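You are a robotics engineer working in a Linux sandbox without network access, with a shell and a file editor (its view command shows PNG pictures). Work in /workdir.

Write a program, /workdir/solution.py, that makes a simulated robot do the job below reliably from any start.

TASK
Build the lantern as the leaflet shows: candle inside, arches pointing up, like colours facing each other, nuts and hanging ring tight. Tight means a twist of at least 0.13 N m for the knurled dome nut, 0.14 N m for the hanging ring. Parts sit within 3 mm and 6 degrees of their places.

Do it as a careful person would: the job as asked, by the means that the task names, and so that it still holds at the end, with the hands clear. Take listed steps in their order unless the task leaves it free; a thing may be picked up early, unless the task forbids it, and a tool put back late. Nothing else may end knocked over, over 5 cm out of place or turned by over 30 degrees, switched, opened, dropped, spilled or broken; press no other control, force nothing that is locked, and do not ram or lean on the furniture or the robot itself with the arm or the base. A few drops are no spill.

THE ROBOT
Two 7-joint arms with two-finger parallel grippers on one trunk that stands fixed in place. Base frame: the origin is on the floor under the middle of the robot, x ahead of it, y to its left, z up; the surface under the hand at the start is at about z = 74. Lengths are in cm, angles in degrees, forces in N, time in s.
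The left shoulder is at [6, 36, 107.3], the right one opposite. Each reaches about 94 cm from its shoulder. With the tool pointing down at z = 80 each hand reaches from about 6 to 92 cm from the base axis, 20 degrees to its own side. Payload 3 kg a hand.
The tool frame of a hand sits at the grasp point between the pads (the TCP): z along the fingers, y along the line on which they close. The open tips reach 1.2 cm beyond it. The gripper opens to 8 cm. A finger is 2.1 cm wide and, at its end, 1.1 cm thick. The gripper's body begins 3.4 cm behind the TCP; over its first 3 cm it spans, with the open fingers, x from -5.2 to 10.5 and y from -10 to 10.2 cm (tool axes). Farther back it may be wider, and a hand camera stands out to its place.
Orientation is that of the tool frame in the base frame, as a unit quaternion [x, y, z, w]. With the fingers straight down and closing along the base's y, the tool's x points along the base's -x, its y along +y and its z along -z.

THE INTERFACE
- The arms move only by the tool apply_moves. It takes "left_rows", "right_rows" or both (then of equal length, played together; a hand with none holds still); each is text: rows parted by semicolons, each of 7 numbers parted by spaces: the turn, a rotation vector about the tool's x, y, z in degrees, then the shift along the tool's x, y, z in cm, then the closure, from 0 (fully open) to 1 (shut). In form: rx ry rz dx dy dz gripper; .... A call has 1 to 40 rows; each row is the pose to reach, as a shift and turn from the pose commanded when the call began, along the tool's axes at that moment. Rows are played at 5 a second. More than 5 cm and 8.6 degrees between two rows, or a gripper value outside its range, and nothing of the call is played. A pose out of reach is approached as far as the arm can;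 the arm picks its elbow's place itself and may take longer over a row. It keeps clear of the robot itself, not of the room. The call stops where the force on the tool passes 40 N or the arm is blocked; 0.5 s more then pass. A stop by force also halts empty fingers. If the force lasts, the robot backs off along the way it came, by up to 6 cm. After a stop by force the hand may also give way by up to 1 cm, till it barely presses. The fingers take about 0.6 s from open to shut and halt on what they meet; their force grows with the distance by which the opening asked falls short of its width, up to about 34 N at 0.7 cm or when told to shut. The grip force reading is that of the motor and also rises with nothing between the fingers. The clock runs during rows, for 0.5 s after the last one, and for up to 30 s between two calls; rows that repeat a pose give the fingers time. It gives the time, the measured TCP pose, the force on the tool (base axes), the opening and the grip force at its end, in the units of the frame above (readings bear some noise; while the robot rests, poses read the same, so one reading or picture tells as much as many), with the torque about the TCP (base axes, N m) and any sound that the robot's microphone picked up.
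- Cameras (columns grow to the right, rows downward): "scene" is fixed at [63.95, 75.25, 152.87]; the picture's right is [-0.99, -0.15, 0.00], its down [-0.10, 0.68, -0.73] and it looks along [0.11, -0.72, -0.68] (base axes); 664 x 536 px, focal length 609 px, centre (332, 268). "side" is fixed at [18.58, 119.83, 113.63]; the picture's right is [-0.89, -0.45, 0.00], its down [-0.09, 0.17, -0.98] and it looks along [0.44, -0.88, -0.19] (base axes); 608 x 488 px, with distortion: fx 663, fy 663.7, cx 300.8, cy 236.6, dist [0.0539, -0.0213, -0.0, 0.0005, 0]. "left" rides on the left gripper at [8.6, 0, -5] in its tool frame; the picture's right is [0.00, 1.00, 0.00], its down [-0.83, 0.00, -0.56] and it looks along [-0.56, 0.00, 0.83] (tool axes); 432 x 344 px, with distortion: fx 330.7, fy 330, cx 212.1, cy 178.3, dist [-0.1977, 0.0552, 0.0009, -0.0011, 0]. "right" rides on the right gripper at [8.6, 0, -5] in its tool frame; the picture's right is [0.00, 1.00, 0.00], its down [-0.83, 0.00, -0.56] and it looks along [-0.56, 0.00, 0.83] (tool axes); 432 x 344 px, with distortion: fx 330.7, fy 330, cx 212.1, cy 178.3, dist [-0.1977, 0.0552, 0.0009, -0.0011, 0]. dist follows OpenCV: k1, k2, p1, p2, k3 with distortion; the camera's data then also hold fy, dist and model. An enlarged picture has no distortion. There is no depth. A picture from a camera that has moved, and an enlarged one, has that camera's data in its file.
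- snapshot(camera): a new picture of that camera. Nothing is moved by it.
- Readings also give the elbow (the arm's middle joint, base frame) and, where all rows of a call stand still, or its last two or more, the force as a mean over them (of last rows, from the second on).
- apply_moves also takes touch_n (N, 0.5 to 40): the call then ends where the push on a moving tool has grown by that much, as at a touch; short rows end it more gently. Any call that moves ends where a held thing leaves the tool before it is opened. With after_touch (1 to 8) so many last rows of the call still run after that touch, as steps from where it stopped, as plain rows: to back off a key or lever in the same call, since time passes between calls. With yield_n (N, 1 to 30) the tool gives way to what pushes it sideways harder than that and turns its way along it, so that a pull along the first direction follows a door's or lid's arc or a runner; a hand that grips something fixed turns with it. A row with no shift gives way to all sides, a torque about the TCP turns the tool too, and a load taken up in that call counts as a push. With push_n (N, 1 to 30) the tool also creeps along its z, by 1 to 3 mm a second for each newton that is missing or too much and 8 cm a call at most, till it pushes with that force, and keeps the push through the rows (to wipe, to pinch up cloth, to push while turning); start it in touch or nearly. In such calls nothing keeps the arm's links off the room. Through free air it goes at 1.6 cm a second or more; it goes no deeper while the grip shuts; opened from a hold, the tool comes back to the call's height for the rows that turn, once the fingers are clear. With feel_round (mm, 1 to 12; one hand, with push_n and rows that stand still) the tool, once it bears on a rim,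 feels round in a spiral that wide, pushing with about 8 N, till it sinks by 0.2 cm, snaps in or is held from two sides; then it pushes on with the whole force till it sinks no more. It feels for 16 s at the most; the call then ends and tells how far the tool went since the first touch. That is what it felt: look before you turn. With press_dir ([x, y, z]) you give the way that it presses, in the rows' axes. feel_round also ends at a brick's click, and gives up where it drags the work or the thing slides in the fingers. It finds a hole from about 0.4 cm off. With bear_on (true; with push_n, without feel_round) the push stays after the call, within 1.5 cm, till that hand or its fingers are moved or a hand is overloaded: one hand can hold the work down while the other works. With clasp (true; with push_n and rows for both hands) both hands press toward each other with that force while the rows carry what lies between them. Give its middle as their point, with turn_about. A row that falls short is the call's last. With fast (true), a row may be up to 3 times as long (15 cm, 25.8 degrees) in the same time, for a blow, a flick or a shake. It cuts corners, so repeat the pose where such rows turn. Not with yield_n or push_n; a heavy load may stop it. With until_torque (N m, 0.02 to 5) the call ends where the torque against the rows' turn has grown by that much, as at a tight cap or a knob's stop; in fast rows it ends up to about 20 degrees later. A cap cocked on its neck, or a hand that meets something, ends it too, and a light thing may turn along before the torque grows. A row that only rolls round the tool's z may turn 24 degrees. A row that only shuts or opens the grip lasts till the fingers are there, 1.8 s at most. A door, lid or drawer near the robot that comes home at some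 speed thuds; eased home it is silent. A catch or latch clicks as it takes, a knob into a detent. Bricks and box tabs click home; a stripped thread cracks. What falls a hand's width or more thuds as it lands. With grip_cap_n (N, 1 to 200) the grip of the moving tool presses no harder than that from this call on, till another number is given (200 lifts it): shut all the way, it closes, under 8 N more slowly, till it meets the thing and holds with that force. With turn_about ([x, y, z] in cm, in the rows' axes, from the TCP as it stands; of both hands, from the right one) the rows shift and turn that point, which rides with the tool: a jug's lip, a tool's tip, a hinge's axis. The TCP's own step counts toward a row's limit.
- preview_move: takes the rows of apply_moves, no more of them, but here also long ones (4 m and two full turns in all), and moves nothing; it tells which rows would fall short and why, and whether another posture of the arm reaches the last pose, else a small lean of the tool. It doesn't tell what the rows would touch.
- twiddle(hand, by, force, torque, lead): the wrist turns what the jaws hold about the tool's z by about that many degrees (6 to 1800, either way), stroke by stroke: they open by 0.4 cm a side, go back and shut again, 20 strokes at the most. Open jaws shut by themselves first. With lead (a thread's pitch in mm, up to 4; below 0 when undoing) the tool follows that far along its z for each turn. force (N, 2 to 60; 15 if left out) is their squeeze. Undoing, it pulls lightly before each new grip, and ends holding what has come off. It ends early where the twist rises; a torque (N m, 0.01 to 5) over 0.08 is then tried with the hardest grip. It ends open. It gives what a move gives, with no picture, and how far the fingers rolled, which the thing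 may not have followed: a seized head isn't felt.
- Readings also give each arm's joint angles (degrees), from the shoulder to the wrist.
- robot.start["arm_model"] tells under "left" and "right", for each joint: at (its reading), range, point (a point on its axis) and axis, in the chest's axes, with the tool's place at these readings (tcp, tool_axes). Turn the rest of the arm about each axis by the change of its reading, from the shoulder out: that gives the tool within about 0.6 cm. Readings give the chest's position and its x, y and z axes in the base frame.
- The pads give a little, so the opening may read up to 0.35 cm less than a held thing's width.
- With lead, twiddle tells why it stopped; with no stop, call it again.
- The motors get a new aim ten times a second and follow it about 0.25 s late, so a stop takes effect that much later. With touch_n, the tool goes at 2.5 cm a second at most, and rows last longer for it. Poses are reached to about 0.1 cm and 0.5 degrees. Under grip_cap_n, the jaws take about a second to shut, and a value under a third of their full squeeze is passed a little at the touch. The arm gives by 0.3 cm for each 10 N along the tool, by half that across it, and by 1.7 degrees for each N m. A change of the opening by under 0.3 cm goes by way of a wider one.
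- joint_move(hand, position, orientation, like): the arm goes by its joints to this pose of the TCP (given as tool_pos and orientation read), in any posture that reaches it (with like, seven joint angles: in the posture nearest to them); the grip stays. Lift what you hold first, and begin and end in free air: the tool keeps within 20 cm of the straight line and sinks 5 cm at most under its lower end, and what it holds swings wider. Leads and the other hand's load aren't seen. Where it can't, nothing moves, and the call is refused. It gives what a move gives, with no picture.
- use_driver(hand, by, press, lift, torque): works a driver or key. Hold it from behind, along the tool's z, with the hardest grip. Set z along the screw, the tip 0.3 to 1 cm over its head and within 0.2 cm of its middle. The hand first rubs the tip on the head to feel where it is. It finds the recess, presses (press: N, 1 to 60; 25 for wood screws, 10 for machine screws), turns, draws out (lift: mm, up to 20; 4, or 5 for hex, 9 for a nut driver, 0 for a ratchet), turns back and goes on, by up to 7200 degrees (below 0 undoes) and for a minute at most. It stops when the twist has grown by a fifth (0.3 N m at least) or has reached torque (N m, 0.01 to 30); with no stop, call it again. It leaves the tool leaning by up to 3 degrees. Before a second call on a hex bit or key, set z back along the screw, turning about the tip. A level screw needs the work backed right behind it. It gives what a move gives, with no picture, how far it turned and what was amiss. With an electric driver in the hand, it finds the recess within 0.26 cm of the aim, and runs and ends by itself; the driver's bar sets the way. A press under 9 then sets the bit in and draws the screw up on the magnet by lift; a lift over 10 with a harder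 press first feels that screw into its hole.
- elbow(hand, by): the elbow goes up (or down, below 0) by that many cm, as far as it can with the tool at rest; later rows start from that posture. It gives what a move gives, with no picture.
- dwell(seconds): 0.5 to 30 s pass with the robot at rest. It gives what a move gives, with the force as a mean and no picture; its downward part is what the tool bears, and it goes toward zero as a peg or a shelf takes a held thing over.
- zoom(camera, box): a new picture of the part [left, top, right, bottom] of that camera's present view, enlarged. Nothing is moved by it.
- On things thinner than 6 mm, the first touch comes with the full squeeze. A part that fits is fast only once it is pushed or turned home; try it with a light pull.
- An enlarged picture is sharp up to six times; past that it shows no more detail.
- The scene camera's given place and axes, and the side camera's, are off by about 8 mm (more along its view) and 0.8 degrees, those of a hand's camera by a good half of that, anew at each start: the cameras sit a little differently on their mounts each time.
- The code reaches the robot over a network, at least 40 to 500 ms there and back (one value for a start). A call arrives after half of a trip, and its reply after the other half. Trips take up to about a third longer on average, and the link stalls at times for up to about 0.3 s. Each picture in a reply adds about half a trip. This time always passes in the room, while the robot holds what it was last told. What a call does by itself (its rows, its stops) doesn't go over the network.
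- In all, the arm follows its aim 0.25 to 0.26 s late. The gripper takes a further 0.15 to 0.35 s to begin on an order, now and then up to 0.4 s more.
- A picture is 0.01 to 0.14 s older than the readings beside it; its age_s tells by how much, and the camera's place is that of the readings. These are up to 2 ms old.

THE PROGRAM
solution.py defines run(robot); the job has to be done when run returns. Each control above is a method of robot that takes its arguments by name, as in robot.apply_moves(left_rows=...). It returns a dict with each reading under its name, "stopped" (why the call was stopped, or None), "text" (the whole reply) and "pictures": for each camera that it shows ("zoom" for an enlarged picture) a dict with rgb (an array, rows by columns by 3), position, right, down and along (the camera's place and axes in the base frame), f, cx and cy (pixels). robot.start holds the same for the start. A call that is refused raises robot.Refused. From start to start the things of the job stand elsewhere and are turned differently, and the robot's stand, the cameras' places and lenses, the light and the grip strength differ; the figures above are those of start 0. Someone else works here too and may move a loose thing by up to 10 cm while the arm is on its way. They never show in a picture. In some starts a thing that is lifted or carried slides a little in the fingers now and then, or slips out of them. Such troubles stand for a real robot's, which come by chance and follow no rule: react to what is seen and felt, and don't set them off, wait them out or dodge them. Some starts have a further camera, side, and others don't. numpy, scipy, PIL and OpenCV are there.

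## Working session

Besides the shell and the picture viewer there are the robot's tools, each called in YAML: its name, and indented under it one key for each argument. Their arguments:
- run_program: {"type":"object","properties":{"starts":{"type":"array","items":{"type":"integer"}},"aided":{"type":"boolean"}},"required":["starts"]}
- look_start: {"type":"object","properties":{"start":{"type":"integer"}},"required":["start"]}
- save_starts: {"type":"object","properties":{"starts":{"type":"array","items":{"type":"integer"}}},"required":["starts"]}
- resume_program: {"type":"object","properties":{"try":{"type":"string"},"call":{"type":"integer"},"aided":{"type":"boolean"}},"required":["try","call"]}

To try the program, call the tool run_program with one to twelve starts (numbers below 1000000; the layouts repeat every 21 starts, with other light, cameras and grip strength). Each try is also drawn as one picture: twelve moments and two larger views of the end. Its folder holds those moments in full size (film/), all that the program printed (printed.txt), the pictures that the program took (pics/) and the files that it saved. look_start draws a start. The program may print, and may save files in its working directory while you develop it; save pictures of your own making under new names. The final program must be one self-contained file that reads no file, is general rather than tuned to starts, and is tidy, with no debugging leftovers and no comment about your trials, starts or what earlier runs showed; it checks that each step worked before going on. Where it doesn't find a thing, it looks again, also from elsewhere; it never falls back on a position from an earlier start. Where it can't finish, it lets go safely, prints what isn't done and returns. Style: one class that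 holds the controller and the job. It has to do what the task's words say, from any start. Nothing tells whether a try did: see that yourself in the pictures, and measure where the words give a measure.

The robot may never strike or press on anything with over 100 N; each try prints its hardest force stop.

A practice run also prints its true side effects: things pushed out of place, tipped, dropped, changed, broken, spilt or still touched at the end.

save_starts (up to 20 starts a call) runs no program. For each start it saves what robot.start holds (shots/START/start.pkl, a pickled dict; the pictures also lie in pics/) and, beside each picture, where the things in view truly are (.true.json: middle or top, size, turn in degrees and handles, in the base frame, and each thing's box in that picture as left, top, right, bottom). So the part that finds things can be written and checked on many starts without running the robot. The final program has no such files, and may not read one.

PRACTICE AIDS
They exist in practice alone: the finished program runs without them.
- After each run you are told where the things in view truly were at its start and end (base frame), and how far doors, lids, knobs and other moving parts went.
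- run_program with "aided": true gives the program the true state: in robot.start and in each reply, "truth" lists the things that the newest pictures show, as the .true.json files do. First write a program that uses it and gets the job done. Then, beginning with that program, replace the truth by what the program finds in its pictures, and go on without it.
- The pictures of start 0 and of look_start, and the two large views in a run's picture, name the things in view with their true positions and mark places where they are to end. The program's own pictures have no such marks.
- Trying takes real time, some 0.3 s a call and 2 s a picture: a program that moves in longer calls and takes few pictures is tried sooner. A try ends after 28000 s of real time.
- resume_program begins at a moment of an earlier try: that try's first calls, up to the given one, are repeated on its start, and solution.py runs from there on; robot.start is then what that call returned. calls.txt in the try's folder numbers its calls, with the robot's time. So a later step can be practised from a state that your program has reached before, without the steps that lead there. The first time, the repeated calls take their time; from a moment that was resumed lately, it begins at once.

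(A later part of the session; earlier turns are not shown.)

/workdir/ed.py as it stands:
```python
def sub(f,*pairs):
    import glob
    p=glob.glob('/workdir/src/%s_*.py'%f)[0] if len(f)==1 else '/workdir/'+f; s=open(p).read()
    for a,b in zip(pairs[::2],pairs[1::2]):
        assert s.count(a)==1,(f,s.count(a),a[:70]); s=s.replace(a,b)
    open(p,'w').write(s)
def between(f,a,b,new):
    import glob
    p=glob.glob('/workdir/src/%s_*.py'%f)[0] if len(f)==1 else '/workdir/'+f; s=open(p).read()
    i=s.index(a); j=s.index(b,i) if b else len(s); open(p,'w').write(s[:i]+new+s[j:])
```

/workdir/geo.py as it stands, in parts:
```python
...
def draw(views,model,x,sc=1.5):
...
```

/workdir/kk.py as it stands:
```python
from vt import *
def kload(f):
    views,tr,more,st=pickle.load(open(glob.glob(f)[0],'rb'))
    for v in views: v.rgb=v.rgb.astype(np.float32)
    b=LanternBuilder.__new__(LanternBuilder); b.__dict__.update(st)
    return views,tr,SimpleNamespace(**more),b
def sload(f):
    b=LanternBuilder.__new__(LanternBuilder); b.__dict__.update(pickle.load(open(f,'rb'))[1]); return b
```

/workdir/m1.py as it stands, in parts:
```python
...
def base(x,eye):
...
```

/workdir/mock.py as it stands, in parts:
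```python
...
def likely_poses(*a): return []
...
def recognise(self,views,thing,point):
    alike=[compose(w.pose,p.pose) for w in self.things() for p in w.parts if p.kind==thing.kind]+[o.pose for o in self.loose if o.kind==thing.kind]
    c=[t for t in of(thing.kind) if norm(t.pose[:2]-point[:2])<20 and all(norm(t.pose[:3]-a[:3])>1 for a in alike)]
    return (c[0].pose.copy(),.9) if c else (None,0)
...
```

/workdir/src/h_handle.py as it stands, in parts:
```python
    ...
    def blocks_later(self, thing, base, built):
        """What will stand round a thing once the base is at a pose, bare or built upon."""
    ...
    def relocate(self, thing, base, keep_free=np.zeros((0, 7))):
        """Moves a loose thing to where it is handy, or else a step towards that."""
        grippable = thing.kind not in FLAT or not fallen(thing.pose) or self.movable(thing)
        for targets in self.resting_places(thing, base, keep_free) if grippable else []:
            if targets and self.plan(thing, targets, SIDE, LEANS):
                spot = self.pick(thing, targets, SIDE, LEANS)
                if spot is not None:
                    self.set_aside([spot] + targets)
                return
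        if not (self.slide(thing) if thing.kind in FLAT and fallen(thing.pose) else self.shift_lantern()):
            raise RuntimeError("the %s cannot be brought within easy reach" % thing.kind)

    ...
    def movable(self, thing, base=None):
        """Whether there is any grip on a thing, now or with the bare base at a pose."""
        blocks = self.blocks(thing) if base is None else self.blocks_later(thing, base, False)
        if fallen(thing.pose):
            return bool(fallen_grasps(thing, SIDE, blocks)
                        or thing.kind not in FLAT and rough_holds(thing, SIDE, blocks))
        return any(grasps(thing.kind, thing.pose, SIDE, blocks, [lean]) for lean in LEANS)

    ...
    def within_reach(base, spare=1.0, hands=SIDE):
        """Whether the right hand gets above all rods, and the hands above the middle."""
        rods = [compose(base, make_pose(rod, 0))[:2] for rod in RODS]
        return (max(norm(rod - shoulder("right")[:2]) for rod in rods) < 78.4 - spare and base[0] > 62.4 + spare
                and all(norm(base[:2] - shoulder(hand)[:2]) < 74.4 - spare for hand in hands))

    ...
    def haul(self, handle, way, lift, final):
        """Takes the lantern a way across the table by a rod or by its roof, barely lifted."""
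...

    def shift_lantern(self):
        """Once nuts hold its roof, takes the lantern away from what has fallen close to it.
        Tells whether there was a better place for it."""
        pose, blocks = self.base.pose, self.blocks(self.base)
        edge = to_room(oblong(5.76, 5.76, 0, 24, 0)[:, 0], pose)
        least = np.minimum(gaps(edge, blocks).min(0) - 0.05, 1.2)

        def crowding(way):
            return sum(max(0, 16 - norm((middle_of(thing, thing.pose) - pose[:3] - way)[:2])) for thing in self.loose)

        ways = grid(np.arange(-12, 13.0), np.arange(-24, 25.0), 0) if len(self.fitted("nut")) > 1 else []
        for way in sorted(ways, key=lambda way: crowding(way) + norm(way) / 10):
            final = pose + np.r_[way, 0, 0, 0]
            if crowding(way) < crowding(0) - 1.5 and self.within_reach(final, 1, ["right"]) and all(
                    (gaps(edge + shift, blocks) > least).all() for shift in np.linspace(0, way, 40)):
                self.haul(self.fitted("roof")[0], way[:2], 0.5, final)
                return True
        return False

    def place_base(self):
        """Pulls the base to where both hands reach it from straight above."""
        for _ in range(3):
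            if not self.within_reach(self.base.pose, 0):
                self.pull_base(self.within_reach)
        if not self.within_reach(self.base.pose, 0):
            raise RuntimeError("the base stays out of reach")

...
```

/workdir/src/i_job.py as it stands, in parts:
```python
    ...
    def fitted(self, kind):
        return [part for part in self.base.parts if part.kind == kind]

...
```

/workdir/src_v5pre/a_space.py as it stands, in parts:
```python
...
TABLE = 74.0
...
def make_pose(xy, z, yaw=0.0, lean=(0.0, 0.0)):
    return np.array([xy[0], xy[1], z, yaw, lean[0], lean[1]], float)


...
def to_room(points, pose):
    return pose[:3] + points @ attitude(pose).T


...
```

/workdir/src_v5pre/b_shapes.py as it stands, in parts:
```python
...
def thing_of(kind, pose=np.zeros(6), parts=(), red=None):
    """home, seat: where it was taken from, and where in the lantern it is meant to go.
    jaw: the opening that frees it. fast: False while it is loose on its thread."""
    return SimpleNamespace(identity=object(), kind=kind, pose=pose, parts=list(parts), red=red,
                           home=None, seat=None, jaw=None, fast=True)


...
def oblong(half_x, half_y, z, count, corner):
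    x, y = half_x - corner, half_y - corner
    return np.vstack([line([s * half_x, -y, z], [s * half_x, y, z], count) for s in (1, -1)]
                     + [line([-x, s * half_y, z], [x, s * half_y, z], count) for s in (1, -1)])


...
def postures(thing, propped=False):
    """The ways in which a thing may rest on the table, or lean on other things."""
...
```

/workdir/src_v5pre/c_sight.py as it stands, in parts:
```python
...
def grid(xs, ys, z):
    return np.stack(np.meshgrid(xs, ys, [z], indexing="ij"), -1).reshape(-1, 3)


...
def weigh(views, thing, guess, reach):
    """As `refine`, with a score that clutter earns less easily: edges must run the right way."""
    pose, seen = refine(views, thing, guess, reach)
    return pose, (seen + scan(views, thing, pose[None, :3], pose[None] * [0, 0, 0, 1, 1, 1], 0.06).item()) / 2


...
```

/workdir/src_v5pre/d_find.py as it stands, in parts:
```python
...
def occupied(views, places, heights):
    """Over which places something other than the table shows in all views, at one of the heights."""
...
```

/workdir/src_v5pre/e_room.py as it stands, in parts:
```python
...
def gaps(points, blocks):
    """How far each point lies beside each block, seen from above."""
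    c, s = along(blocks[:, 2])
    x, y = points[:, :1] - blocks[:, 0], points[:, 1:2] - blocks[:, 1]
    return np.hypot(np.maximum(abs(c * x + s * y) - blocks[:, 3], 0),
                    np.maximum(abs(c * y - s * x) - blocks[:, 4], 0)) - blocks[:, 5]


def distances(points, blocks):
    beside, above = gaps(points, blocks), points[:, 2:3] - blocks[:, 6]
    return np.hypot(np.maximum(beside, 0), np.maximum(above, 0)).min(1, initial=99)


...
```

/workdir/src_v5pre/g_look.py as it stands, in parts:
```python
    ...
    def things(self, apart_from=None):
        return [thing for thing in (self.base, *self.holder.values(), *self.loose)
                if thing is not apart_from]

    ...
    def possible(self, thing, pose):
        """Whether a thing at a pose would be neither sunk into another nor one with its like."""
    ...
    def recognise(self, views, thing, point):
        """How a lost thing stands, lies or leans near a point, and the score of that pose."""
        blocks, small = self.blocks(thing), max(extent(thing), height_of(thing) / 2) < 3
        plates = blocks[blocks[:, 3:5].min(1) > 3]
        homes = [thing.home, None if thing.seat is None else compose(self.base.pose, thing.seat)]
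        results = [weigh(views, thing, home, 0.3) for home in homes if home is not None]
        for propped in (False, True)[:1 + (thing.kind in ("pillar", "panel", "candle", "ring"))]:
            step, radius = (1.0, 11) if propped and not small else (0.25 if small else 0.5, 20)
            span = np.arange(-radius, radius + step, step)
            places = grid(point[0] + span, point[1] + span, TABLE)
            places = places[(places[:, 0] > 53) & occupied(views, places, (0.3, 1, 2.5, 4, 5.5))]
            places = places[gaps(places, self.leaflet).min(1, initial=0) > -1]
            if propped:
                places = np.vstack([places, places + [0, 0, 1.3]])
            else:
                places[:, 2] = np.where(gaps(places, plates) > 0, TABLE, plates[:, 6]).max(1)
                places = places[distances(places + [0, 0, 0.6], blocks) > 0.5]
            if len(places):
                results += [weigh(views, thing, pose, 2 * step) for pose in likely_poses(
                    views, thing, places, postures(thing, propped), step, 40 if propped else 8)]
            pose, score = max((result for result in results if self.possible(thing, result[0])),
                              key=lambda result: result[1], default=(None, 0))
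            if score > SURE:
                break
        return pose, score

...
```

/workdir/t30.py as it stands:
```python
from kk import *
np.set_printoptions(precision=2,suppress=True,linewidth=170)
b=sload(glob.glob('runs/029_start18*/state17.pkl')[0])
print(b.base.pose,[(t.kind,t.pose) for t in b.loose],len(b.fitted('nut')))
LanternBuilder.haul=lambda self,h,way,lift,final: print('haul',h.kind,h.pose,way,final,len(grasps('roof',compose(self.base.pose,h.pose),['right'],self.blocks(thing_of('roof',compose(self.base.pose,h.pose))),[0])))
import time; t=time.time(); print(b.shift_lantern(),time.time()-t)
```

```bash
cd /workdir && export OMP_NUM_THREADS=1 && cat > e33.py <<'EOF'
from ed import *
between('h','    def shift_lantern(self','    def place_base(self)','''    def shift_lantern(self, thing):
        """Once nuts hold its roof, takes the lantern out of the way to a thing that has fallen
        near it. Tells whether there was a place for it."""
        if len(self.fitted("nut")) < 2 or self.movable(thing):
            return False
        pose, blocks = self.base.pose, self.blocks(self.base)
        edge = to_room(oblong(5.76, 5.76, 0, 24, 0)[:, 0], pose)
        least = np.minimum(gaps(edge, blocks).min(0) - 0.05, 1.2)

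        def cost(way):
            return norm(way) / 10 + sum(max(0, 17 - norm((other.pose[:3] - pose[:3] - way)[:2])) for other in self.loose)

        ways = (way for way in sorted(grid(np.arange(-12, 13, 2.0), np.arange(-27, 28, 3.0), 0), key=cost)
                if self.within_reach(pose + np.r_[way, 0, 0, 0], 0.5, ["right"])
                and all((gaps(edge + shift, blocks) > least).all() for shift in np.linspace(0, way, 40)))
        for way in islice(ways, 40):
            final = pose + np.r_[way, 0, 0, 0]
            if self.movable(thing, final):
                self.haul(self.fitted("roof")[0], way[:2], 0.5, final)
                return True
        return False

''')
sub('h','else self.shift_lantern()):','else self.shift_lantern(thing)):',
'''"""Whether there is any grip on a thing, now or with the bare base at a pose."""
        blocks = self.blocks(thing) if base is None else self.blocks_later(thing, base, False)
''','''"""Whether there is any grip on a thing, now or with the base at another pose."""
        blocks = self.blocks(thing) if base is None else self.blocks_later(thing, base, self.fitted("roof"))
''')
sub('t30.py','b.shift_lantern()','b.shift_lantern(b.loose[1])')
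EOF
python3 e33.py; python3 t30.py; (V=1 FORK=1 ONLY=17.0 python3 mock.py 5 2>&1 | tail -22 | cut -c1-150 > v/a.txt & V=1 FORK=1 ONLY=17.0 python3 mock.py 9 2>&1 | tail -22 | cut -c1-150 > v/b.txt; wait); cat v/a.txt v/b.txt
```

```text
[68.28 -0.95 74.    2.68  0.    0.  ] [('ring', array([75.06, 33.95, 74.  , 19.72,  0.  ,  0.  ])), ('nut', array([63.4 , -9.29, 74.02, 90.  ,  0.  ,  0.  ]))] 3
haul roof [ 0.    0.02 12.1  -0.02 -0.   -0.  ] [-4.  6.] [64.28  5.05 74.    2.68  0.    0.  ] 6
True 0.5637469291687012
  877 grip right nut  [ 64.6  -21.    75.45  60.     0.     0.  ] [  0.     0.    -1.45 -60.    -0.    -0.  ]
 1039 confirm right nut  
 1058 grip right nut  [ 63.   -26.    75.45  56.18   0.     0.  ] [   0.      0.     -1.45 -180.     -0.     -0.  ]
 1221 confirm right nut  
 1236 grip right nut  [ 77.   -40.    75.45  34.34   0.     0.  ] [  0.     0.    -1.45 -60.    -0.    -0.  ]
 1400 confirm right nut  
 1414 grip right nut  [ 73.   -20.    75.45 -16.52   0.    -0.  ] [  0.     0.    -1.45 -45.    -0.    -0.  ]
   DROP nut [ 78.81 -10.92  74.86 308.24 -69.12 -54.47]
Trouble: the nut slipped out of the fingers.
 1431 hunt right nut  
 1449 relocate right nut   
 1449 haul right roof     
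 1456 grip right roof  [64.45 -4.25 90.   67.58  0.    0.  ] [  0.    0.   -3.9 -90.   -0.   -0. ]
 1489 relocate right nut   
 1498 grip right nut  [ 79.6  -10.46  75.47   4.25  13.96   1.04] [ -0.95  -0.4   -0.39 312.4  -82.06 -56.43]
 1517 set_aside right   
 1538 relocate right nut   
 1546 grip right nut  [67.75 -6.   75.6   0.   28.    0.  ] [  0.76   0.    -1.24 450.    60.     0.  ]
 1567 set_aside right   
 1597 grip right nut  [69.   -5.66 75.45 75.    0.    0.  ] [  0.     0.    -1.45 465.    -0.    -0.  ]
 1759 confirm right nut  
RES 5 17.0 ok nut [ 78.81 -10.92  74.86 308.24 -69.12 -54.47] gap 10.5 drops 1 t 360 cpu 21  
  728 grip right nut  [ 66.6  -13.4   75.45  75.     0.     0.  ] [ -0.     0.    -1.45 -75.    -0.    -0.  ]
  891 confirm right nut  
  908 grip right nut  [ 66.   -22.8   75.45  60.     0.     0.  ] [  0.     0.    -1.45 -60.    -0.    -0.  ]
 1071 confirm right nut  
 1085 grip right nut  [ 59.6  -13.    75.45  75.     0.     0.  ] [  0.     0.    -1.45 -75.    -0.    -0.  ]
 1248 confirm right nut  
 1262 grip right nut  [ 76.2  -13.6   75.45  75.     0.     0.  ] [ -0.     0.    -1.45 -75.    -0.    -0.  ]
   DROP nut [ 78.9   -1.12  74.86 240.04 -76.24  43.95]
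Trouble: the nut slipped out of the fingers.
 1279 hunt right nut  
 1294 relocate right nut   
 1294 haul right roof     
 1301 grip right roof  [66.42  1.68 90.   80.    0.    0.  ] [  0.   -0.   -3.9 -45.   -0.   -0. ]
 1329 relocate right nut   
 1338 grip right nut  [ 79.99  -1.75  75.5  150.04  14.73  -8.49] [  1.38   0.    -0.25  90.   105.    -0.  ]
 1357 set_aside right   
 1381 relocate right nut   
 1394 grip left nut  [ 65.84  10.19  75.6  -50.    18.   -21.45] [ 0.76  0.   -1.24 90.   60.   -0.  ]
 1414 set_aside left   
 1448 grip right nut  [67.3   8.17 75.45 45.    0.    0.  ] [ 0.    0.   -1.45 75.   -0.   -0.  ]
 1610 confirm right nut  
RES 9 17.0 ok nut [ 78.9   -1.12  74.86 240.04 -76.24  43.95] gap 5.7 drops 1 t 363 cpu 22  
```

```bash
cd /workdir && export OMP_NUM_THREADS=1 && cat t_rec.py; (timeout 560 python3 t_rec.py > v/a.txt 2>&1 & timeout 560 bash -c 'for n in 12 13 14 15 16 17; do FORK=2 STEPS=17,18 python3 mock.py $n 2>&1 | grep RES; done' > v/k_b.txt; wait); tail -45 v/a.txt | cut -c1-170; cat v/k_b.txt | awk '{print $4}' | sort | uniq -c; grep -E "FAIL|REACH" v/k_b.txt
```

```text
import vt,os
from kk import *
import multiprocessing as mp
NAMES = dict(base='lantern base', roof='roof', cup='cup', candle='candle', ring='ring', nut='nut', pillar='grooved', panel='glazed')
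_refine=refine; SEEN=[]
def refine(*a):
    r=_refine(*a); SEEN.append(r); return r
vt.refine=refine
def one(f):
    views,tr,m,b=kload(f); t=m.thing
    for th in [t]+b.things()+b.base.parts:
        for k,v in dict(home=None,seat=None,fast=True).items():
            if not hasattr(th,k): setattr(th,k,v)
    SEEN.clear(); t0=time.time()
    pose,seen=b.recognise(views,t,m.point)
    c=[x for x in tr if NAMES[t.kind] in x['name'] and (t.kind!='candle' or 'cup' not in x['name'])]
    out='%-38s %4.0fs '%(f[5:-4],time.time()-t0)
    if pose is None: return out+'None'
    mid=middle_of(t,pose)
    x=min(c,key=lambda x:norm(x['centre']-mid)) if c else None
    others=sorted([s for p,s in SEEN if norm(middle_of(t,p)-mid)>2 and b.possible(t,p)],reverse=True)[:2]
    return out+'%s seen %s others %s '%(np.round(np.r_[mid,norm(pose[4:])],1),np.round(seen,2),np.round(others,2))+('' if not x else 'd=%.1f tilt=%s'%(norm(x['centre']-mid),x.get('tilt')))
if __name__=='__main__':
    fs=[f for f in sorted(glob.glob('runs/*/k*hunt*.pkl')) if 'base' not in f and '025_' not in f and all(a in f for a in sys.argv[1:])]
    with mp.Pool(2) as p:
        for s in p.imap(one,fs): print(s,flush=True)
024_start20/k0462_huntpanel               9s [57.3 11.1 74.2 89.8] seen 0.84 others [0.46 0.45] d=0.1 tilt=90
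024_start3/k0673_huntpanel               12s [74.9 12.7 74.1 89.8] seen 0.77 others [0.56 0.5 ] d=0.1 tilt=90
026_start14/k0466_huntnut                 9s [75.1 -4.2 75.   0. ] seen 0.64 others [0.53 0.51] d=0.0 tilt=0
026_start14/k0867_huntnut                 9s [74.9 -4.  75.   0. ] seen 0.67 others [0.54 0.52] d=0.2 tilt=0
026_start14/k1345_huntnut                10s [75.  -4.  74.9  0. ] seen 0.66 others [0.48 0.48] d=0.2 tilt=0
026_start14/k1632_huntpanel               9s [63.1  1.2 80.8  0. ] seen 0.57 others [0.74 0.68] d=0.1 tilt=0
026_start5/k0417_huntpanel                8s [68.4 -5.1 80.8  0. ] seen 0.55 others [0.51 0.45] d=0.1 tilt=0
026_start5/k0481_huntpanel               67s [65.9 26.6 80.   2.8] seen 0.67 others [0.55 0.52] d=0.1 tilt=4
026_start5/k0527_huntpanel               10s [63.1 -7.8 80.8  0. ] seen 0.53 others [0.44 0.39] d=0.2 tilt=0
026_start9/k0435_huntpanel                9s [78.  21.5 80.   0. ] seen 0.74 others [0.65 0.64] d=0.1 tilt=0
028_start12/k0047_huntpanel              10s [75.6  1.7 75.5 90.3] seen 0.54 others [0.63 0.6 ] d=21.1 tilt=0
028_start13/k0051_huntroof                7s [ 60.3 -20.8  76.6   0. ] seen 0.94 others [0.45 0.39] d=0.1 tilt=0
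028_start13/k0125_huntring               11s [ 68.3  15.3  74.5 100.4] seen 0.54 others [0.61 0.49] 
028_start15/k0050_huntpillar             11s [69.4 -7.7 79.2  0. ] seen 0.63 others [0.4 0.4] d=0.1 tilt=0
028_start15/k0066_huntpillar              9s [68.9 -8.  79.2  0. ] seen 0.66 others [0.55 0.53] d=0.0 tilt=0
028_start15/k0079_huntpillar             44s [68.6 -3.2 74.8 91. ] seen 0.42 others [0.46 0.43] d=6.5 tilt=0
028_start16/k0050_huntnut                 7s [ 61.8 -19.1  75.    0. ] seen 0.75 others [0.56 0.12] d=0.0 tilt=0
028_start16/k0097_huntring                8s [64.8 22.2 76.3  0. ] seen 0.78 others [0.41 0.32] 
028_start16/k0150_huntnut                 8s [64.3  1.4 74.8  0. ] seen 0.55 others [0.54 0.52] d=0.2 tilt=90
028_start16/k0202_huntring               11s [ 61.3  24.   74.7 100.9] seen 0.68 others [0.22 0.12] 
028_start16/k0230_huntnut                10s [ 69.2 -17.1  74.9   0. ] seen 0.63 others [0.43 0.  ] d=0.2 tilt=0
028_start17/k0047_huntcup                 6s [63.7 12.2 75.1  0. ] seen 0.78 others [0.61 0.5 ] d=0.1 tilt=0
028_start17/k0075_huntcup                 8s [64.7 14.3 75.   0. ] seen 0.78 others [0.7  0.54] d=0.2 tilt=0
028_start18/k0051_huntpillar             50s [ 72.2 -20.9  79.3   0. ] seen 0.71 others [0.54 0.51] d=0.1 tilt=0
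028_start19/k0050_huntpanel               7s [74.4 12.6 75.1 84.2] seen 0.8 others [0.42 0.35] d=0.1 tilt=85
028_start19/k0098_huntpanel               9s [65.5 14.6 75.4 89.7] seen 0.75 others [0.62 0.56] d=0.0 tilt=90
028_start19/k0113_huntpanel               6s [67.5 22.9 74.2 90. ] seen 0.83 others [0.48 0.45] d=0.1 tilt=90
028_start19/k0151_huntpanel               9s [62.8 11.6 76.1 77.2] seen 0.83 others [0.76 0.69] d=0.1 tilt=77
028_start19/k0184_huntpanel               7s [71.1 21.8 74.2 90.2] seen 0.81 others [0.69 0.54] d=0.1 tilt=90
028_start3/k0048_huntnut                  8s [ 65.8 -10.1  75.    0. ] seen 0.72 others [0.64 0.21] d=0.0 tilt=0
028_start3/k0099_huntcup                 10s [68.  18.4 75.   0. ] seen 0.81 others [0.62 0.58] d=0.1 tilt=0
028_start3/k0148_huntnut                  9s [ 66.3 -14.   75.    0. ] seen 0.72 others [0.55 0.34] d=0.1 tilt=0
029_start15/k0155_huntcandle              9s [66.6 13.8 76.5  0. ] seen 0.8 others [0.59 0.57] d=0.1 tilt=0
029_start15/k0450_huntpillar             10s [ 75.6 -19.2  74.9  90.3] seen 0.67 others [0.49 0.41] d=0.0 tilt=90
029_start15/k0515_huntpillar             42s [ 82.8 -19.8  80.6   0. ] seen 0.67 others [0.54 0.53] d=0.1 tilt=0
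029_start15/k0542_huntpillar             10s [ 61.1 -13.6  80.8   0. ] seen 0.58 others [0.45 0.35] d=0.1 tilt=0
029_start16/k0181_huntring                9s [81.9 14.6 76.3  0. ] seen 0.73 others [0.65 0.53] 
029_start16/k0507_huntpanel               9s [71.3 10.3 75.  81.9] seen 0.78 others [0.49 0.44] d=0.0 tilt=81
029_start16/k0756_huntnut                 5s [ 60.4 -15.3  75.    0. ] seen 0.76 others [0.52 0.38] d=0.1 tilt=0
029_start16/k0860_huntnut                 6s [64.7 26.7 74.9 90.9] seen 0.58 others [0.49 0.46] d=0.1 tilt=88
029_start16/k0977_huntnut                 6s [64.9 26.9 74.9 88.8] seen 0.62 others [0.56 0.5 ] d=0.0 tilt=88
029_start18/k0053_huntcandle              6s [54.5 -7.7 75.4 90.9] seen 0.78 others [0.63 0.63] d=0.1 tilt=90
029_start18/k0397_huntpillar             47s [ 82.8 -22.6  76.1  92.1] seen 0.49 others [0.62 0.47] d=5.0 tilt=0
029_start18/k0696_huntnut                 7s [63.4 -9.3 75.   0. ] seen 0.77 others [0.47 0.47] d=0.1 tilt=0
029_start3/k0208_huntring                65s [75.   2.5 75.2 86.1] seen 0.76 others [0.85 0.81] 
     24 ok
```

```bash
cd /workdir && grep -nE "recognised|CHAOS|located|!!|hunt" runs/029_start18*/log.txt | cut -c1-260 | sed -n 1,40p
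```

```text
12:  29   77       located candle [60.26  0.86 74.    0.    0.    0.  ] true d=[0.04 0.04] z=74.0 dyaw=-121 tilt=0
17:  45  102        CHAOS drop candle [ 60.68 -11.11  88.79 -23.83   0.08  -0.08]
18:  45  102        !! travel the candle was dropped for a test
19:  45  102   hunt l candle
24:  53  120    ~ recognised candle [ 56.96  -7.15  75.39 105.    88.51  20.86] seen 0.78 true d=[0.07 0.03] z=73.8 dyaw=178 tilt=90 {'name': 'candle', 'centre': [54.6, -7.7, 75.3], 'size': [2.7, 2.7, 5.0], 'yaw': -77.0, 'tilt': 90, 'foot_top_z': [73.8, 76.9]}
30:  59  144       located ring [ 74.16   7.44  74.   125.36   0.     0.  ] 
43: 110  246       located cup [59.18  9.03 74.    0.    0.    0.  ] true d=[ 0.02 -0.03] z=74.0 dyaw=-114 tilt=0
55: 146  301       located candle [ 57.04  -7.19  75.34 105.    87.69  19.85] true d=[-0.01  0.04] z=73.8 dyaw=178 tilt=90
64: 170  365       located candle [ 62.44 -18.12  75.45  90.    89.65   0.25] true d=[-0.04  0.03] z=73.8 dyaw=-180 tilt=90
82: 214  455      located nut [ 66.8  -10.36  74.     0.     0.     0.  ] true d=[-0.   -0.04] z=74.0 dyaw=-69 tilt=0
110: 235  501      located nut [ 74.4  -16.36  74.     0.     0.     0.  ] true d=[-0.   -0.04] z=74.0 dyaw=-120 tilt=0
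141: 259  552      located nut [ 72.78 -11.48  74.     0.     0.     0.  ] true d=[ 0.02 -0.02] z=74.0 dyaw=-69 tilt=0
193: 303  637      located nut [62.02 -8.68 74.    0.    0.    0.  ] true d=[ 0.08 -0.02] z=74.0 dyaw=-88 tilt=0
309: 389  799      CHAOS drop pillar [ 70.25 -11.8   88.88  -9.13  -0.27  -1.53]
310: 389  799      !! travel the pillar was dropped for a test
312: 390  802   hunt r pillar
317: 397  817    ~ recognised pillar [ 70.11 -11.28  74.02  80.72   0.     0.  ] seen 0.76 true d=[-0.01 -0.02] z=74.0 dyaw=-1 tilt=0 {'name': 'grooved pillar', 'centre': [70.1, -11.3, 79.2], 'size': [1.8, 1.8, 10.5], 'yaw': -10.0, 'tilt': 0, 'foot_top_z': [74
325: 405  838       located pillar [ 70.13 -11.27  74.    80.55   0.     0.  ] true d=[-0.03 -0.03] z=74.0 dyaw=-1 tilt=0
546: 646 1258       located roof [ 68.77 -32.36  74.    75.29   0.     0.  ] true d=[ 0.03 -0.04] z=74.0 dyaw=-0 tilt=0
583: 676 1306       located nut [ 62.93 -18.11  74.   -31.86   0.     0.  ] true d=[0.07 0.01] z=74.0 dyaw=-69 tilt=0
599: 688 1331      CHAOS drop nut [63.34 -7.54 92.54  9.64  0.09 -0.01]
600: 688 1331      !! travel the nut was dropped for a test
602: 689 1335   hunt r nut
607: 696 1350    ~ recognised nut [63.4  -9.29 74.02 90.    0.    0.  ] seen 0.77 true d=[ 0.1  -0.01] z=74.0 dyaw=-157 tilt=0 {'name': 'knurled dome nut', 'centre': [63.5, -9.3, 75.0], 'size': [1.8, 1.8, 2.0], 'yaw': -67.0, 'tilt': 0, 'foot_top_z': [74.0, 76.
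615: 704 1370       located nut [ 71.03 -19.96  74.    69.74   0.     0.  ] true d=[ 0.07 -0.04] z=74.0 dyaw=-120 tilt=0
732: 780 1571       located nut [ 60.82 -24.02  74.   -47.52   0.     0.  ] true d=[0.08 0.02] z=74.0 dyaw=-68 tilt=0
849: 856 1771       located nut [ 61.02 -39.92  74.   -10.21   0.     0.  ] true d=[0.08 0.02] z=74.0 dyaw=-89 tilt=0
963: 927 1963      !! relocate the nut cannot be brought within easy reach
967: 928 1970      !! relocate the nut cannot be brought within easy reach
970: 928 1970      !! relocate the nut cannot be brought within easy reach
973: 928 1970      !! relocate the nut cannot be brought within easy reach
976: 928 1970      !! relocate the nut cannot be brought within easy reach
979: 928 1970      !! relocate the nut cannot be brought within easy reach
982: 928 1970      !! relocate the nut cannot be brought within easy reach
985: 928 1970      !! relocate the nut cannot be brought within easy reach
988: 928 1970      !! relocate the nut cannot be brought within easy reach
991: 928 1970      !! relocate the nut cannot be brought within easy reach
```

```bash
cd /workdir && export OMP_NUM_THREADS=1 && diff src_v4/g_look.py src/g_look.py; diff src_v4/d_find.py src/d_find.py; cat vt.py | head -20; cat > t32.py <<'EOF'
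from kk import *
np.set_printoptions(precision=2,suppress=True,linewidth=170)
views,tr,m,b=kload('runs/029_start18/k0397_huntpillar.pkl'); t=m.thing
print(m.pose,m.point,[(x.kind,x.pose) for x in b.things()],[x.kind for x in b.lost], t in b.lost)
p=np.array([[70.1,-11.3,74.]])
blocks=b.blocks(t); plates = blocks[blocks[:, 3:5].min(1) > 3]
print(plates, gaps(p,plates), distances(p+[0,0,.6],blocks), occupied(views,p,(0.3,1,2.5,4,5.5)))
print(weigh(views,t,make_pose(p[0],74,80),1), b.possible(t,m.pose))
EOF
python3 t32.py
```

```text
128a129,139
>     def possible(self, thing, pose):
>         """Whether a thing at a pose would be neither sunk into another nor one with its like."""
>         others = self.things(thing)
>         plates = np.vstack([blocks_of(other)[:1] for other in others if other not in self.loose])
>         plates -= [0, 0, 0, 0.4, 0.4, 0, 0.6]
>         alike = [middle_of(part, compose(whole.pose, part.pose)) for whole in others
>                  for part in whole.parts if part.kind == thing.kind]
>         alike += [middle_of(other, other.pose) for other in others if other.kind == thing.kind]
>         return (distances(to_room(hull(thing.kind), pose), plates).min() > 0
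>                 and all(norm((middle_of(thing, pose) - other) * [1, 1, 0.4]) > 1.2 for other in alike))
> 
130c141
<         """How a lost thing stands, lies or leans near a point, or None."""
---
>         """How a lost thing stands, lies or leans near a point, and the score of that pose."""
132,134c143
<         alike = [middle_of(part, compose(whole.pose, part.pose)) for whole in self.things()
<                  for part in whole.parts if part.kind == thing.kind]
<         alike += [middle_of(other, other.pose) for other in self.loose if other.kind == thing.kind]
---
>         plates = blocks[blocks[:, 3:5].min(1) > 3]
136c145
<         results = [refine(views, thing, home, 0.3) for home in homes if home is not None]
---
>         results = [weigh(views, thing, home, 0.3) for home in homes if home is not None]
146c155,156
<                 places = places[gaps(places, blocks).min(1) > 0.5]
---
>                 places[:, 2] = np.where(gaps(places, plates) > 0, TABLE, plates[:, 6]).max(1)
>                 places = places[distances(places + [0, 0, 0.6], blocks) > 0.5]
148c158
<                 results += [refine(views, thing, pose, 2 * step) for pose in likely_poses(
---
>                 results += [weigh(views, thing, pose, 2 * step) for pose in likely_poses(
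150,153c160,162
<             results = [(pose, seen) for pose, seen in results
<                        if all(norm(middle_of(thing, pose) - other) > 1.2 for other in alike)]
<             pose, seen = max(results, key=lambda result: result[1], default=(None, 0))
<             if seen > 0.7:
---
>             pose, score = max((result for result in results if self.possible(thing, result[0])),
>                               key=lambda result: result[1], default=(None, 0))
>             if score > SURE:
155c164
<         return pose if seen > 0.5 else None
---
>         return pose, score
158a168
>         results = []
166,169c176,182
<             pose = self.recognise(views, thing, point)
<             if pose is not None:
<                 return self.found(thing, pose)
<         raise RuntimeError("the %s is not to be found" % thing.kind)
---
>             results.append(self.recognise(views, thing, point))
>             if results[-1][1] > SURE:
>                 break
>         pose, score = max(results, key=lambda result: result[1])
>         if score < 0.44:
>             raise RuntimeError("the %s is not to be found" % thing.kind)
>         self.found(thing, pose)
47c47,48
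<         mask = cv2.dilate(((warmth > 0.2) | (brightness > 0.5)).astype(np.uint8), np.ones((7, 7)))
---
>         mask = (warmth > 0.2) | (brightness > 0.5) | (brightness < -0.35)
>         mask = cv2.dilate(mask.astype(np.uint8), np.ones((7, 7)))
import json,glob,sys,pickle,time
exec(''.join(open(f).read() for f in sorted(glob.glob('src/*.py'))))
np.set_printoptions(precision=2,suppress=True,linewidth=170)
def load(name,mount=None,whole=False):
    j=json.load(open(name+'.json'))
    return SimpleNamespace(rgb=cv2.imread(name+'.png')[:,:,::-1].astype(np.float32),eye=np.array(j['position']),axes=Rotation.from_matrix(np.array([j['right'],j['down'],j['along']]).T).as_matrix(),f=j['f'],centre=np.array([j['cx'],j['cy']]),mount=np.array(j.get('mount',np.zeros(7))) if mount is None else mount,j=j,fields={},whole=whole,up=np.array([0,0,1]),others=[])
def truth(n):
    seen={}
    for f in glob.glob('shots/%d/pics/*.true.json'%n):
        j=json.load(open(f)); j=j if isinstance(j,list) else j.get('things',j)
        for t in j: seen[(t['name'],tuple(t['centre']))]=t
    return list(seen.values())
def draw(view,things,sc=1.0):
    im=cv2.resize(view.rgb[:,:,::-1].astype(np.uint8),None,fx=sc,fy=sc,interpolation=cv2.INTER_CUBIC)
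    for t in things:
        for p in (project(view,placed(seen_outline(view,t,t.pose),t.pose)[:,0])+.5)*sc-.5:
            if abs(p).max()<1e4: cv2.circle(im,(int(round(p[0])),int(round(p[1]))),1 if sc>1.2 else 0,(255,0,255),-1)
    return im
[ 70.11 -11.28  74.02  80.72   0.     0.  ] [ 70.27 -11.66  76.  ] [('base', array([68.34, -0.91, 74.  ,  5.77,  0.  ,  0.  ])), ('pillar board', array([ 86.27, -27.11,  74.  , -55.4 ,   0.  ,   0.  ])), ('panel rack', array([63.4, 27. , 74. ,  0. ,  0. ,  0. ])), ('roof', array([ 69.  , -32.2 ,  74.  ,  76.17,   0.  ,   0.  ])), ('ring', array([75.06, 33.95, 74.  , 19.72,  0.  ,  0.  ])), ('nut', array([ 62.94, -17.99,  74.  , -31.86,   0.  ,   0.  ])), ('nut', array([ 71.01, -19.96,  74.  ,  69.74,   0.  ,   0.  ])), ('nut', array([ 60.92, -24.  ,  74.  , -47.52,   0.  ,   0.  ])), ('nut', array([ 61.03, -39.94,  74.  , -10.21,   0.  ,   0.  ]))] ['pillar'] True
[[ 68.34  -0.91   5.77   5.76   5.76   0.    75.6 ]
 [ 86.27 -27.11 -55.4   11.     3.05   0.    75.4 ]
 [ 63.4   27.     0.     4.35   9.55   0.    74.8 ]
 [ 63.4   27.     0.     4.35   8.3    0.    77.  ]
 [ 69.   -32.2   76.17   5.57   5.57   0.    74.3 ]] [[ 4.76 11.27 28.85 30.09 14.99]] [4.76] [ True]
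(array([ 70.11, -11.28,  74.02,  80.41,   0.  ,   0.  ]), np.float64(0.7597673685772369)) True
```

```bash
cd /workdir && export OMP_NUM_THREADS=1 && cat > e34.py <<'EOF'
from ed import *
sub('g','''            if propped:
                places = np.vstack([places, places + [0, 0, 1.3]])
            else:
                places[:, 2] = np.where(gaps(places, plates) > 0, TABLE, plates[:, 6]).max(1)
                places = places[distances(places + [0, 0, 0.6], blocks) > 0.5]
            if len(places):
                results += [weigh(views, thing, pose, 2 * step) for pose in likely_poses(
                    views, thing, places, postures(thing, propped), step, 40 if propped else 8)]
''','''            if propped:
                groups = [np.vstack([places, places + [0, 0, 1.3]])]
            else:
                places[:, 2] = np.where(gaps(places, plates) > 0, TABLE, plates[:, 6]).max(1)
                places = places[distances(places + [0, 0, 0.6], blocks) > 0.5]
                groups = [places[places[:, 2] == TABLE], places[places[:, 2] > TABLE]]
            for group in filter(len, groups):
                results += [weigh(views, thing, pose, 2 * step) for pose in likely_poses(
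                    views, thing, group, postures(thing, propped), step, 40 if propped else 8)]
''')
EOF
python3 e34.py; timeout 570 python3 t_rec.py > v/b.txt 2>&1; diff <(cut -c1-38,45-80 v/a.txt | sed 's/others.*//') <(cut -c1-38,45-80 v/b.txt| sed 's/others.*//') | head -30; wc -l v/b.txt; tail -47 v/b.txt | awk '{print}' | grep -vE "d=0\.[0-2]" | cut -c1-150
```

```text
12c12
< 028_start12/k0047_huntpanel            [75.6  1.7 75.5 90.3] seen 0.54 oth
---
> 028_start12/k0047_huntpanel            [74.7  1.1 75.5 90.7] seen 0.5 othe
14c14
< 028_start13/k0125_huntring             [ 68.3  15.3  74.5 100.4] seen 0.54
---
> 028_start13/k0125_huntring             [ 64.8  18.6  74.6 101.6] seen 0.57
26c26
< 028_start19/k0050_huntpanel            [74.4 12.6 75.1 84.2] seen 0.8 othe
---
> 028_start19/k0050_huntpanel            [74.4 12.6 75.1 84.3] seen 0.8 othe
41c41
< 029_start16/k0860_huntnut              [64.7 26.7 74.9 90.9] seen 0.58 oth
---
> 029_start16/k0860_huntnut              [65.  26.8 75.   0. ] seen 0.55 oth
44c44
< 029_start18/k0397_huntpillar           [ 82.8 -22.6  76.1  92.1] seen 0.49
---
> 029_start18/k0397_huntpillar           [ 70.1 -11.3  79.3   0. ] seen 0.76
46 v/b.txt
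028_start12/k0047_huntpanel              38s [74.7  1.1 75.5 90.7] seen 0.5 others [0.63 0.6 ] d=21.7 tilt=0
028_start13/k0125_huntring                7s [ 64.8  18.6  74.6 101.6] seen 0.57 others [0.66 0.61] 
028_start15/k0079_huntpillar             30s [68.6 -3.2 74.8 91. ] seen 0.42 others [0.46 0.43] d=6.5 tilt=0
028_start16/k0097_huntring                7s [64.8 22.2 76.3  0. ] seen 0.78 others [0.68 0.67] 
028_start16/k0202_huntring                8s [ 61.3  24.   74.7 100.9] seen 0.68 others [0.67 0.61] 
029_start16/k0181_huntring                7s [81.9 14.6 76.3  0. ] seen 0.73 others [0.69 0.65] 
029_start16/k0860_huntnut                 6s [65.  26.8 75.   0. ] seen 0.55 others [0.62 0.6 ] d=0.3 tilt=88
029_start3/k0208_huntring                48s [75.   2.5 75.2 86.1] seen 0.76 others [0.85 0.81] 
```

```bash
cd /workdir && export OMP_NUM_THREADS=1 && cat > t33.py <<'EOF'
from kk import *
rows=[]
for f,poses in (('028_start13/k0125_huntring',None),('028_start12/k0047_huntpanel',None),('028_start15/k0079_huntpillar',None)):
    views,tr,m,b=kload('runs/'+f+'.pkl'); t=m.thing
    for th in [t]+b.things()+b.base.parts:
        for k,v in dict(home=None,seat=None,fast=True).items():
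            if not hasattr(th,k): setattr(th,k,v)
    pose,s=b.recognise(views,t,m.point); print(f,pose,s,m.pose,m.point)
    rows.append(np.hstack([cv2.resize(draw(v,[thing_of(t.kind,pose)]),(560,446)) for v in views]))
cv2.imwrite('v/r.png',np.vstack(rows))
EOF
python3 t33.py; grep -nE "recognised|CHAOS|located|!!|hunt" runs/028_start13*/log.txt | cut -c1-200 | sed -n 1,20p
```

```text
028_start13/k0125_huntring [ 64.1   20.73  75.11 201.   -33.13  96.08] 0.5701514830683718 [ 65.22  20.88  75.11 174.75   7.36 100.76] [64. 24. 76.]
028_start12/k0047_huntpanel [ 79.08   3.87  75.58 123.82  76.9   48.05] 0.49957205113526937 [ 73.86  21.04  74.89 324.03 -12.27  -6.8 ] [62.97 20.02 76.  ]
028_start15/k0079_huntpillar [ 65.73   1.17  74.87 223.38 -49.24  76.52] 0.4207725215862697 [ 67.99   2.72  74.76 275.24 -63.83  75.6 ] [67.39 -2.75 76.  ]
27:  28   84      located roof [ 67.61 -30.06  74.    70.25   0.     0.  ] true d=[ 0.09 -0.04] z=74.0 dyaw=-0 tilt=0
31:  45  109   hunt r roof
32:  51  121    ~ recognised roof [ 60.28 -20.83  74.11 154.56   0.     0.  ] true d=[ 0.02 -0.07] z=74.0 dyaw=-1 tilt=0 {'name': 'lantern roof', 'centre': [60.3, -20.9, 76.5], 'size': [11.2, 11.2, 5.
34:  55  130      located roof [ 60.3  -20.83  74.   154.54   0.     0.  ] true d=[ 0.   -0.07] z=74.0 dyaw=-1 tilt=0
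44:  79  174      located ring [ 82.23  14.66  74.   115.44   0.     0.  ] 
47:  83  184       located ring [ 82.21  14.7   74.   115.4    0.     0.  ] 
55: 107  229      located ring [ 71.01  23.97  74.   208.74   0.     0.  ] 
59: 119  250   hunt l ring
62: 125  260    ~ recognised ring [ 65.22  20.88  75.11 174.75   7.36 100.76]  None
66: 129  297       located ring [ 65.26  20.91  75.18 174.05   6.66 100.49] 
71: 141  320      !! set_aside there is no room to put the ring down
74: 141  320    !! set_aside there is no room to put the ring down
77: 141  320    !! set_aside there is no room to put the ring down
80: 141  320    !! set_aside there is no room to put the ring down
84: 141  320   !! set_aside there is no room to put the ring down
```

View /workdir/v/r.png

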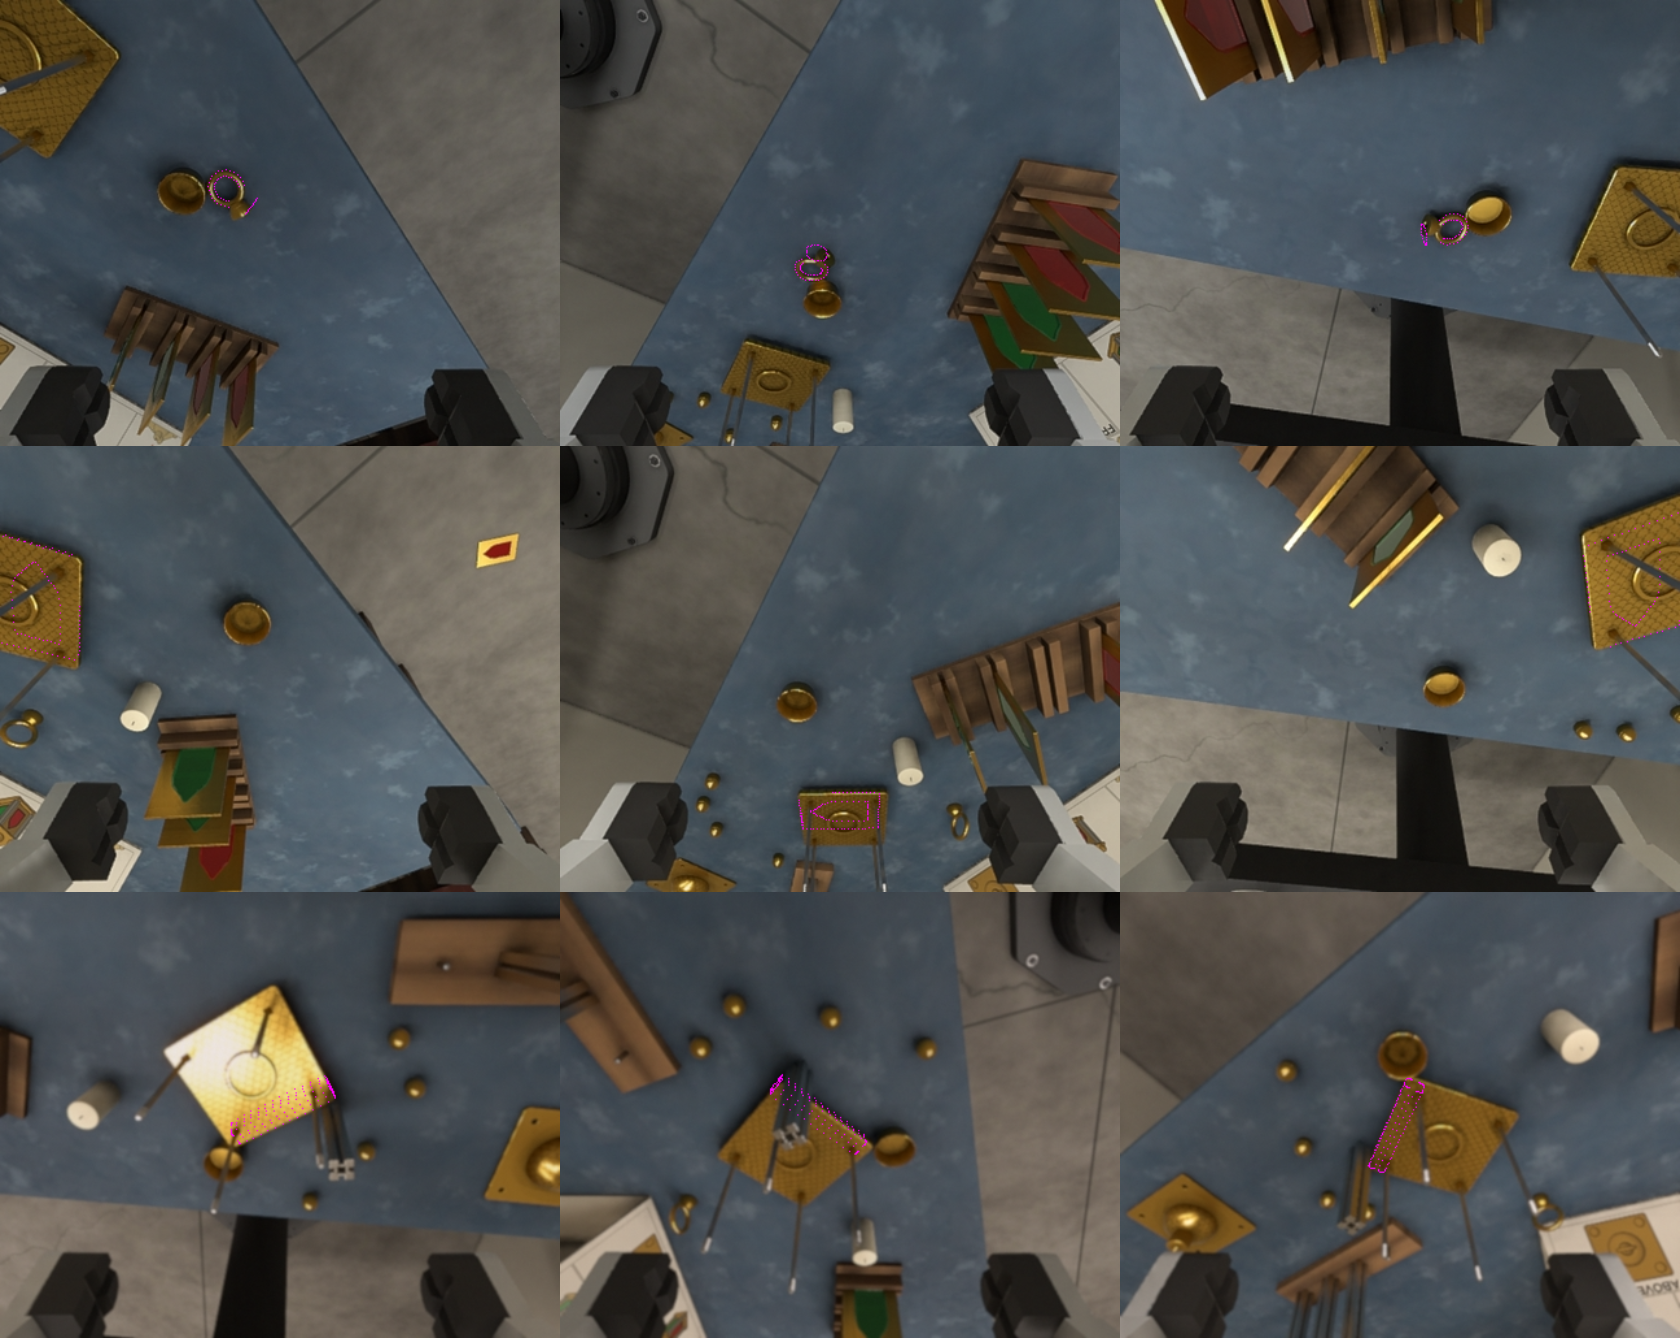

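```bash
cd /workdir && grep -n "^CFG=" solution.py | cut -c1-900; export OMP_NUM_THREADS=1; for n in 18 12 13 19; do echo == $n; V=1 python3 mock.py $n | grep -E "grip .* (nut|ring|rod)|start" | cut -c1-75; done
```

```text
2025:CFG={'nopull': 1, 'maxt': 4200, 'chaos': {(73.3, 1.6): {('ring', 1): 12}, (74.9, 1.9): {('pillar', 1): 9, ('pillar', 4): 14}, (76.6, -2.3): {('candle', 1): 7, ('pillar', 2): 12, ('nut', 5): 10}, (75.1, 0.1): {('ring', 1): 3, ('panel', 3): 13}}}
== 18
  110 grip left ring  [ 74.2    7.4   77.5  -80.     1.22  -6.89] [ -0.43  
  154 grip right rod  [72.4  2.  85.3 45.   0.   0. ] [  0.   -0.  -11.3 -4
  291 grip right nut  [ 66.8  -10.4   75.54  45.     4.95   4.95] [ -0.19  
  328 grip right nut  [62.2  -8.6  75.45 45.    0.    0.  ] [ -0.     0.   
  365 grip right nut  [ 72.8  -11.6   75.45 105.    -0.     0.  ] [   0.   
  846 grip right nut  [ 74.4  -16.4   75.45 -15.     0.    -0.  ] [-0.   -0
 1025 grip right nut  [ 67.   -16.    75.45  67.46   0.     0.  ] [ -0.    
 1201 grip right nut  [ 61.   -18.    75.45  66.44   0.     0.  ] [  0.    
 1381 grip right nut  [ 71.   -22.    75.45  49.42   0.     0.  ] [   0.   
 1571 grip left ring  [77.   32.   77.5  35.81  0.    0.  ] [ 0.   0.  -3.5
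start 18 robot s 1703 calls 657 cpu 23 in place 16 of 16 [69.23  0.88 34.14
== 12
   64 grip right nut  [58.2  -2.6  75.45 75.    0.    0.  ] [ -0.     0.   
  102 grip right nut  [58.6  -7.6  75.45 75.    0.    0.  ] [ -0.     0.   
  140 grip right rod  [70.39  1.02 85.3  78.15  0.    0.  ] [  0.    0.  -1
  310 grip left ring  [ 89.2    8.    77.2  -25.    30.81 -14.37] [ -1.79  
  352 grip right nut  [ 73.2  -15.    75.54  15.     6.76   1.81] [ -0.19  
  388 grip right nut  [ 62.2  -12.2   75.64  90.     0.    14.  ] [ -0.4   
  873 grip right nut  [ 63.   -20.    75.45  56.93   0.     0.  ] [ -0.    
 1051 grip right nut  [ 73.   -34.    75.45  46.01   0.     0.  ] [  -0.   
 1230 grip right nut  [ 69.   -20.    75.45  60.78   0.     0.  ] [  0.    
 1408 grip right nut  [ 63.   -40.    75.45  43.83   0.     0.  ] [  0.    
 1601 grip left ring  [ 63.    16.    77.5  -47.44   0.    -0.  ] [ -0.    
start 12 robot s 1733 calls 669 cpu 32 in place 16 of 16 [63.78 -1.54 59.47
== 13
   64 grip right rod  [65.67  3.52 85.3  56.05  0.    0.  ] [  0.   -0.  -1
  229 grip left ring  [ 82.2  14.8  77.5 -60.    0.   -0. ] [  0.    0.   -
  269 grip right nut  [ 65.   -10.6   75.45  75.     0.     0.  ] [  0.    
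  760 grip right nut  [ 72.2  -17.6   75.45  30.     0.     0.  ] [ -0.    
  938 grip right nut  [ 60.   -13.8   75.45  45.     0.     0.  ] [ -0.    
 1115 grip right nut  [ 76.4  -10.2   75.45  90.     0.     0.  ] [  0.    
 1292 grip right nut  [ 65.   -14.    75.45  70.52   0.     0.  ] [  -0.   
 1482 grip left ring  [71.  22.  77.5 16.4  0.   0. ] [  0.    0.   -3.5 18
start 13 robot s 1613 calls 628 cpu 15 in place 16 of 16 [66.3   2.57 19.39
== 19
   66 grip right nut  [62.    0.4  75.45 15.    0.    0.  ] [  0.    -0.   
  104 grip right nut  [62.4  -6.6  75.45 60.    0.    0.  ] [ -0.     0.   
  142 grip right nut  [ 72.6  -13.2   75.45 -30.     0.    -0.  ] [ 0.   -0
  181 grip right rod  [71.77 -2.1  85.3  52.37  0.    0.  ] [ -0.    0.  -1
  351 grip left ring  [  88.2     4.2    77.2  -200.     37.59  -13.68] [  
  394 grip right nut  [ 70.4  -22.6   75.45 -30.     0.    -0.  ] [ 0.   -0
  876 grip right nut  [ 63.   -22.    75.45  50.29   0.     0.  ] [ -0.    
 1053 grip right nut  [ 77.   -36.    75.45  50.49   0.     0.  ] [  0.    
 1233 grip right nut  [ 75.   -42.    75.45  44.37   0.     0.  ] [-0.    0
 1411 grip right nut  [ 69.   -24.    75.45 129.45  -0.     0.  ] [  0.    
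 1601 grip left ring  [ 77.   10.   77.5 -14.    0.   -0. ] [  0.    0.   -
start 19 robot s 1735 calls 668 cpu 28 in place 16 of 16 [66.05 -6.24 -5.82
```

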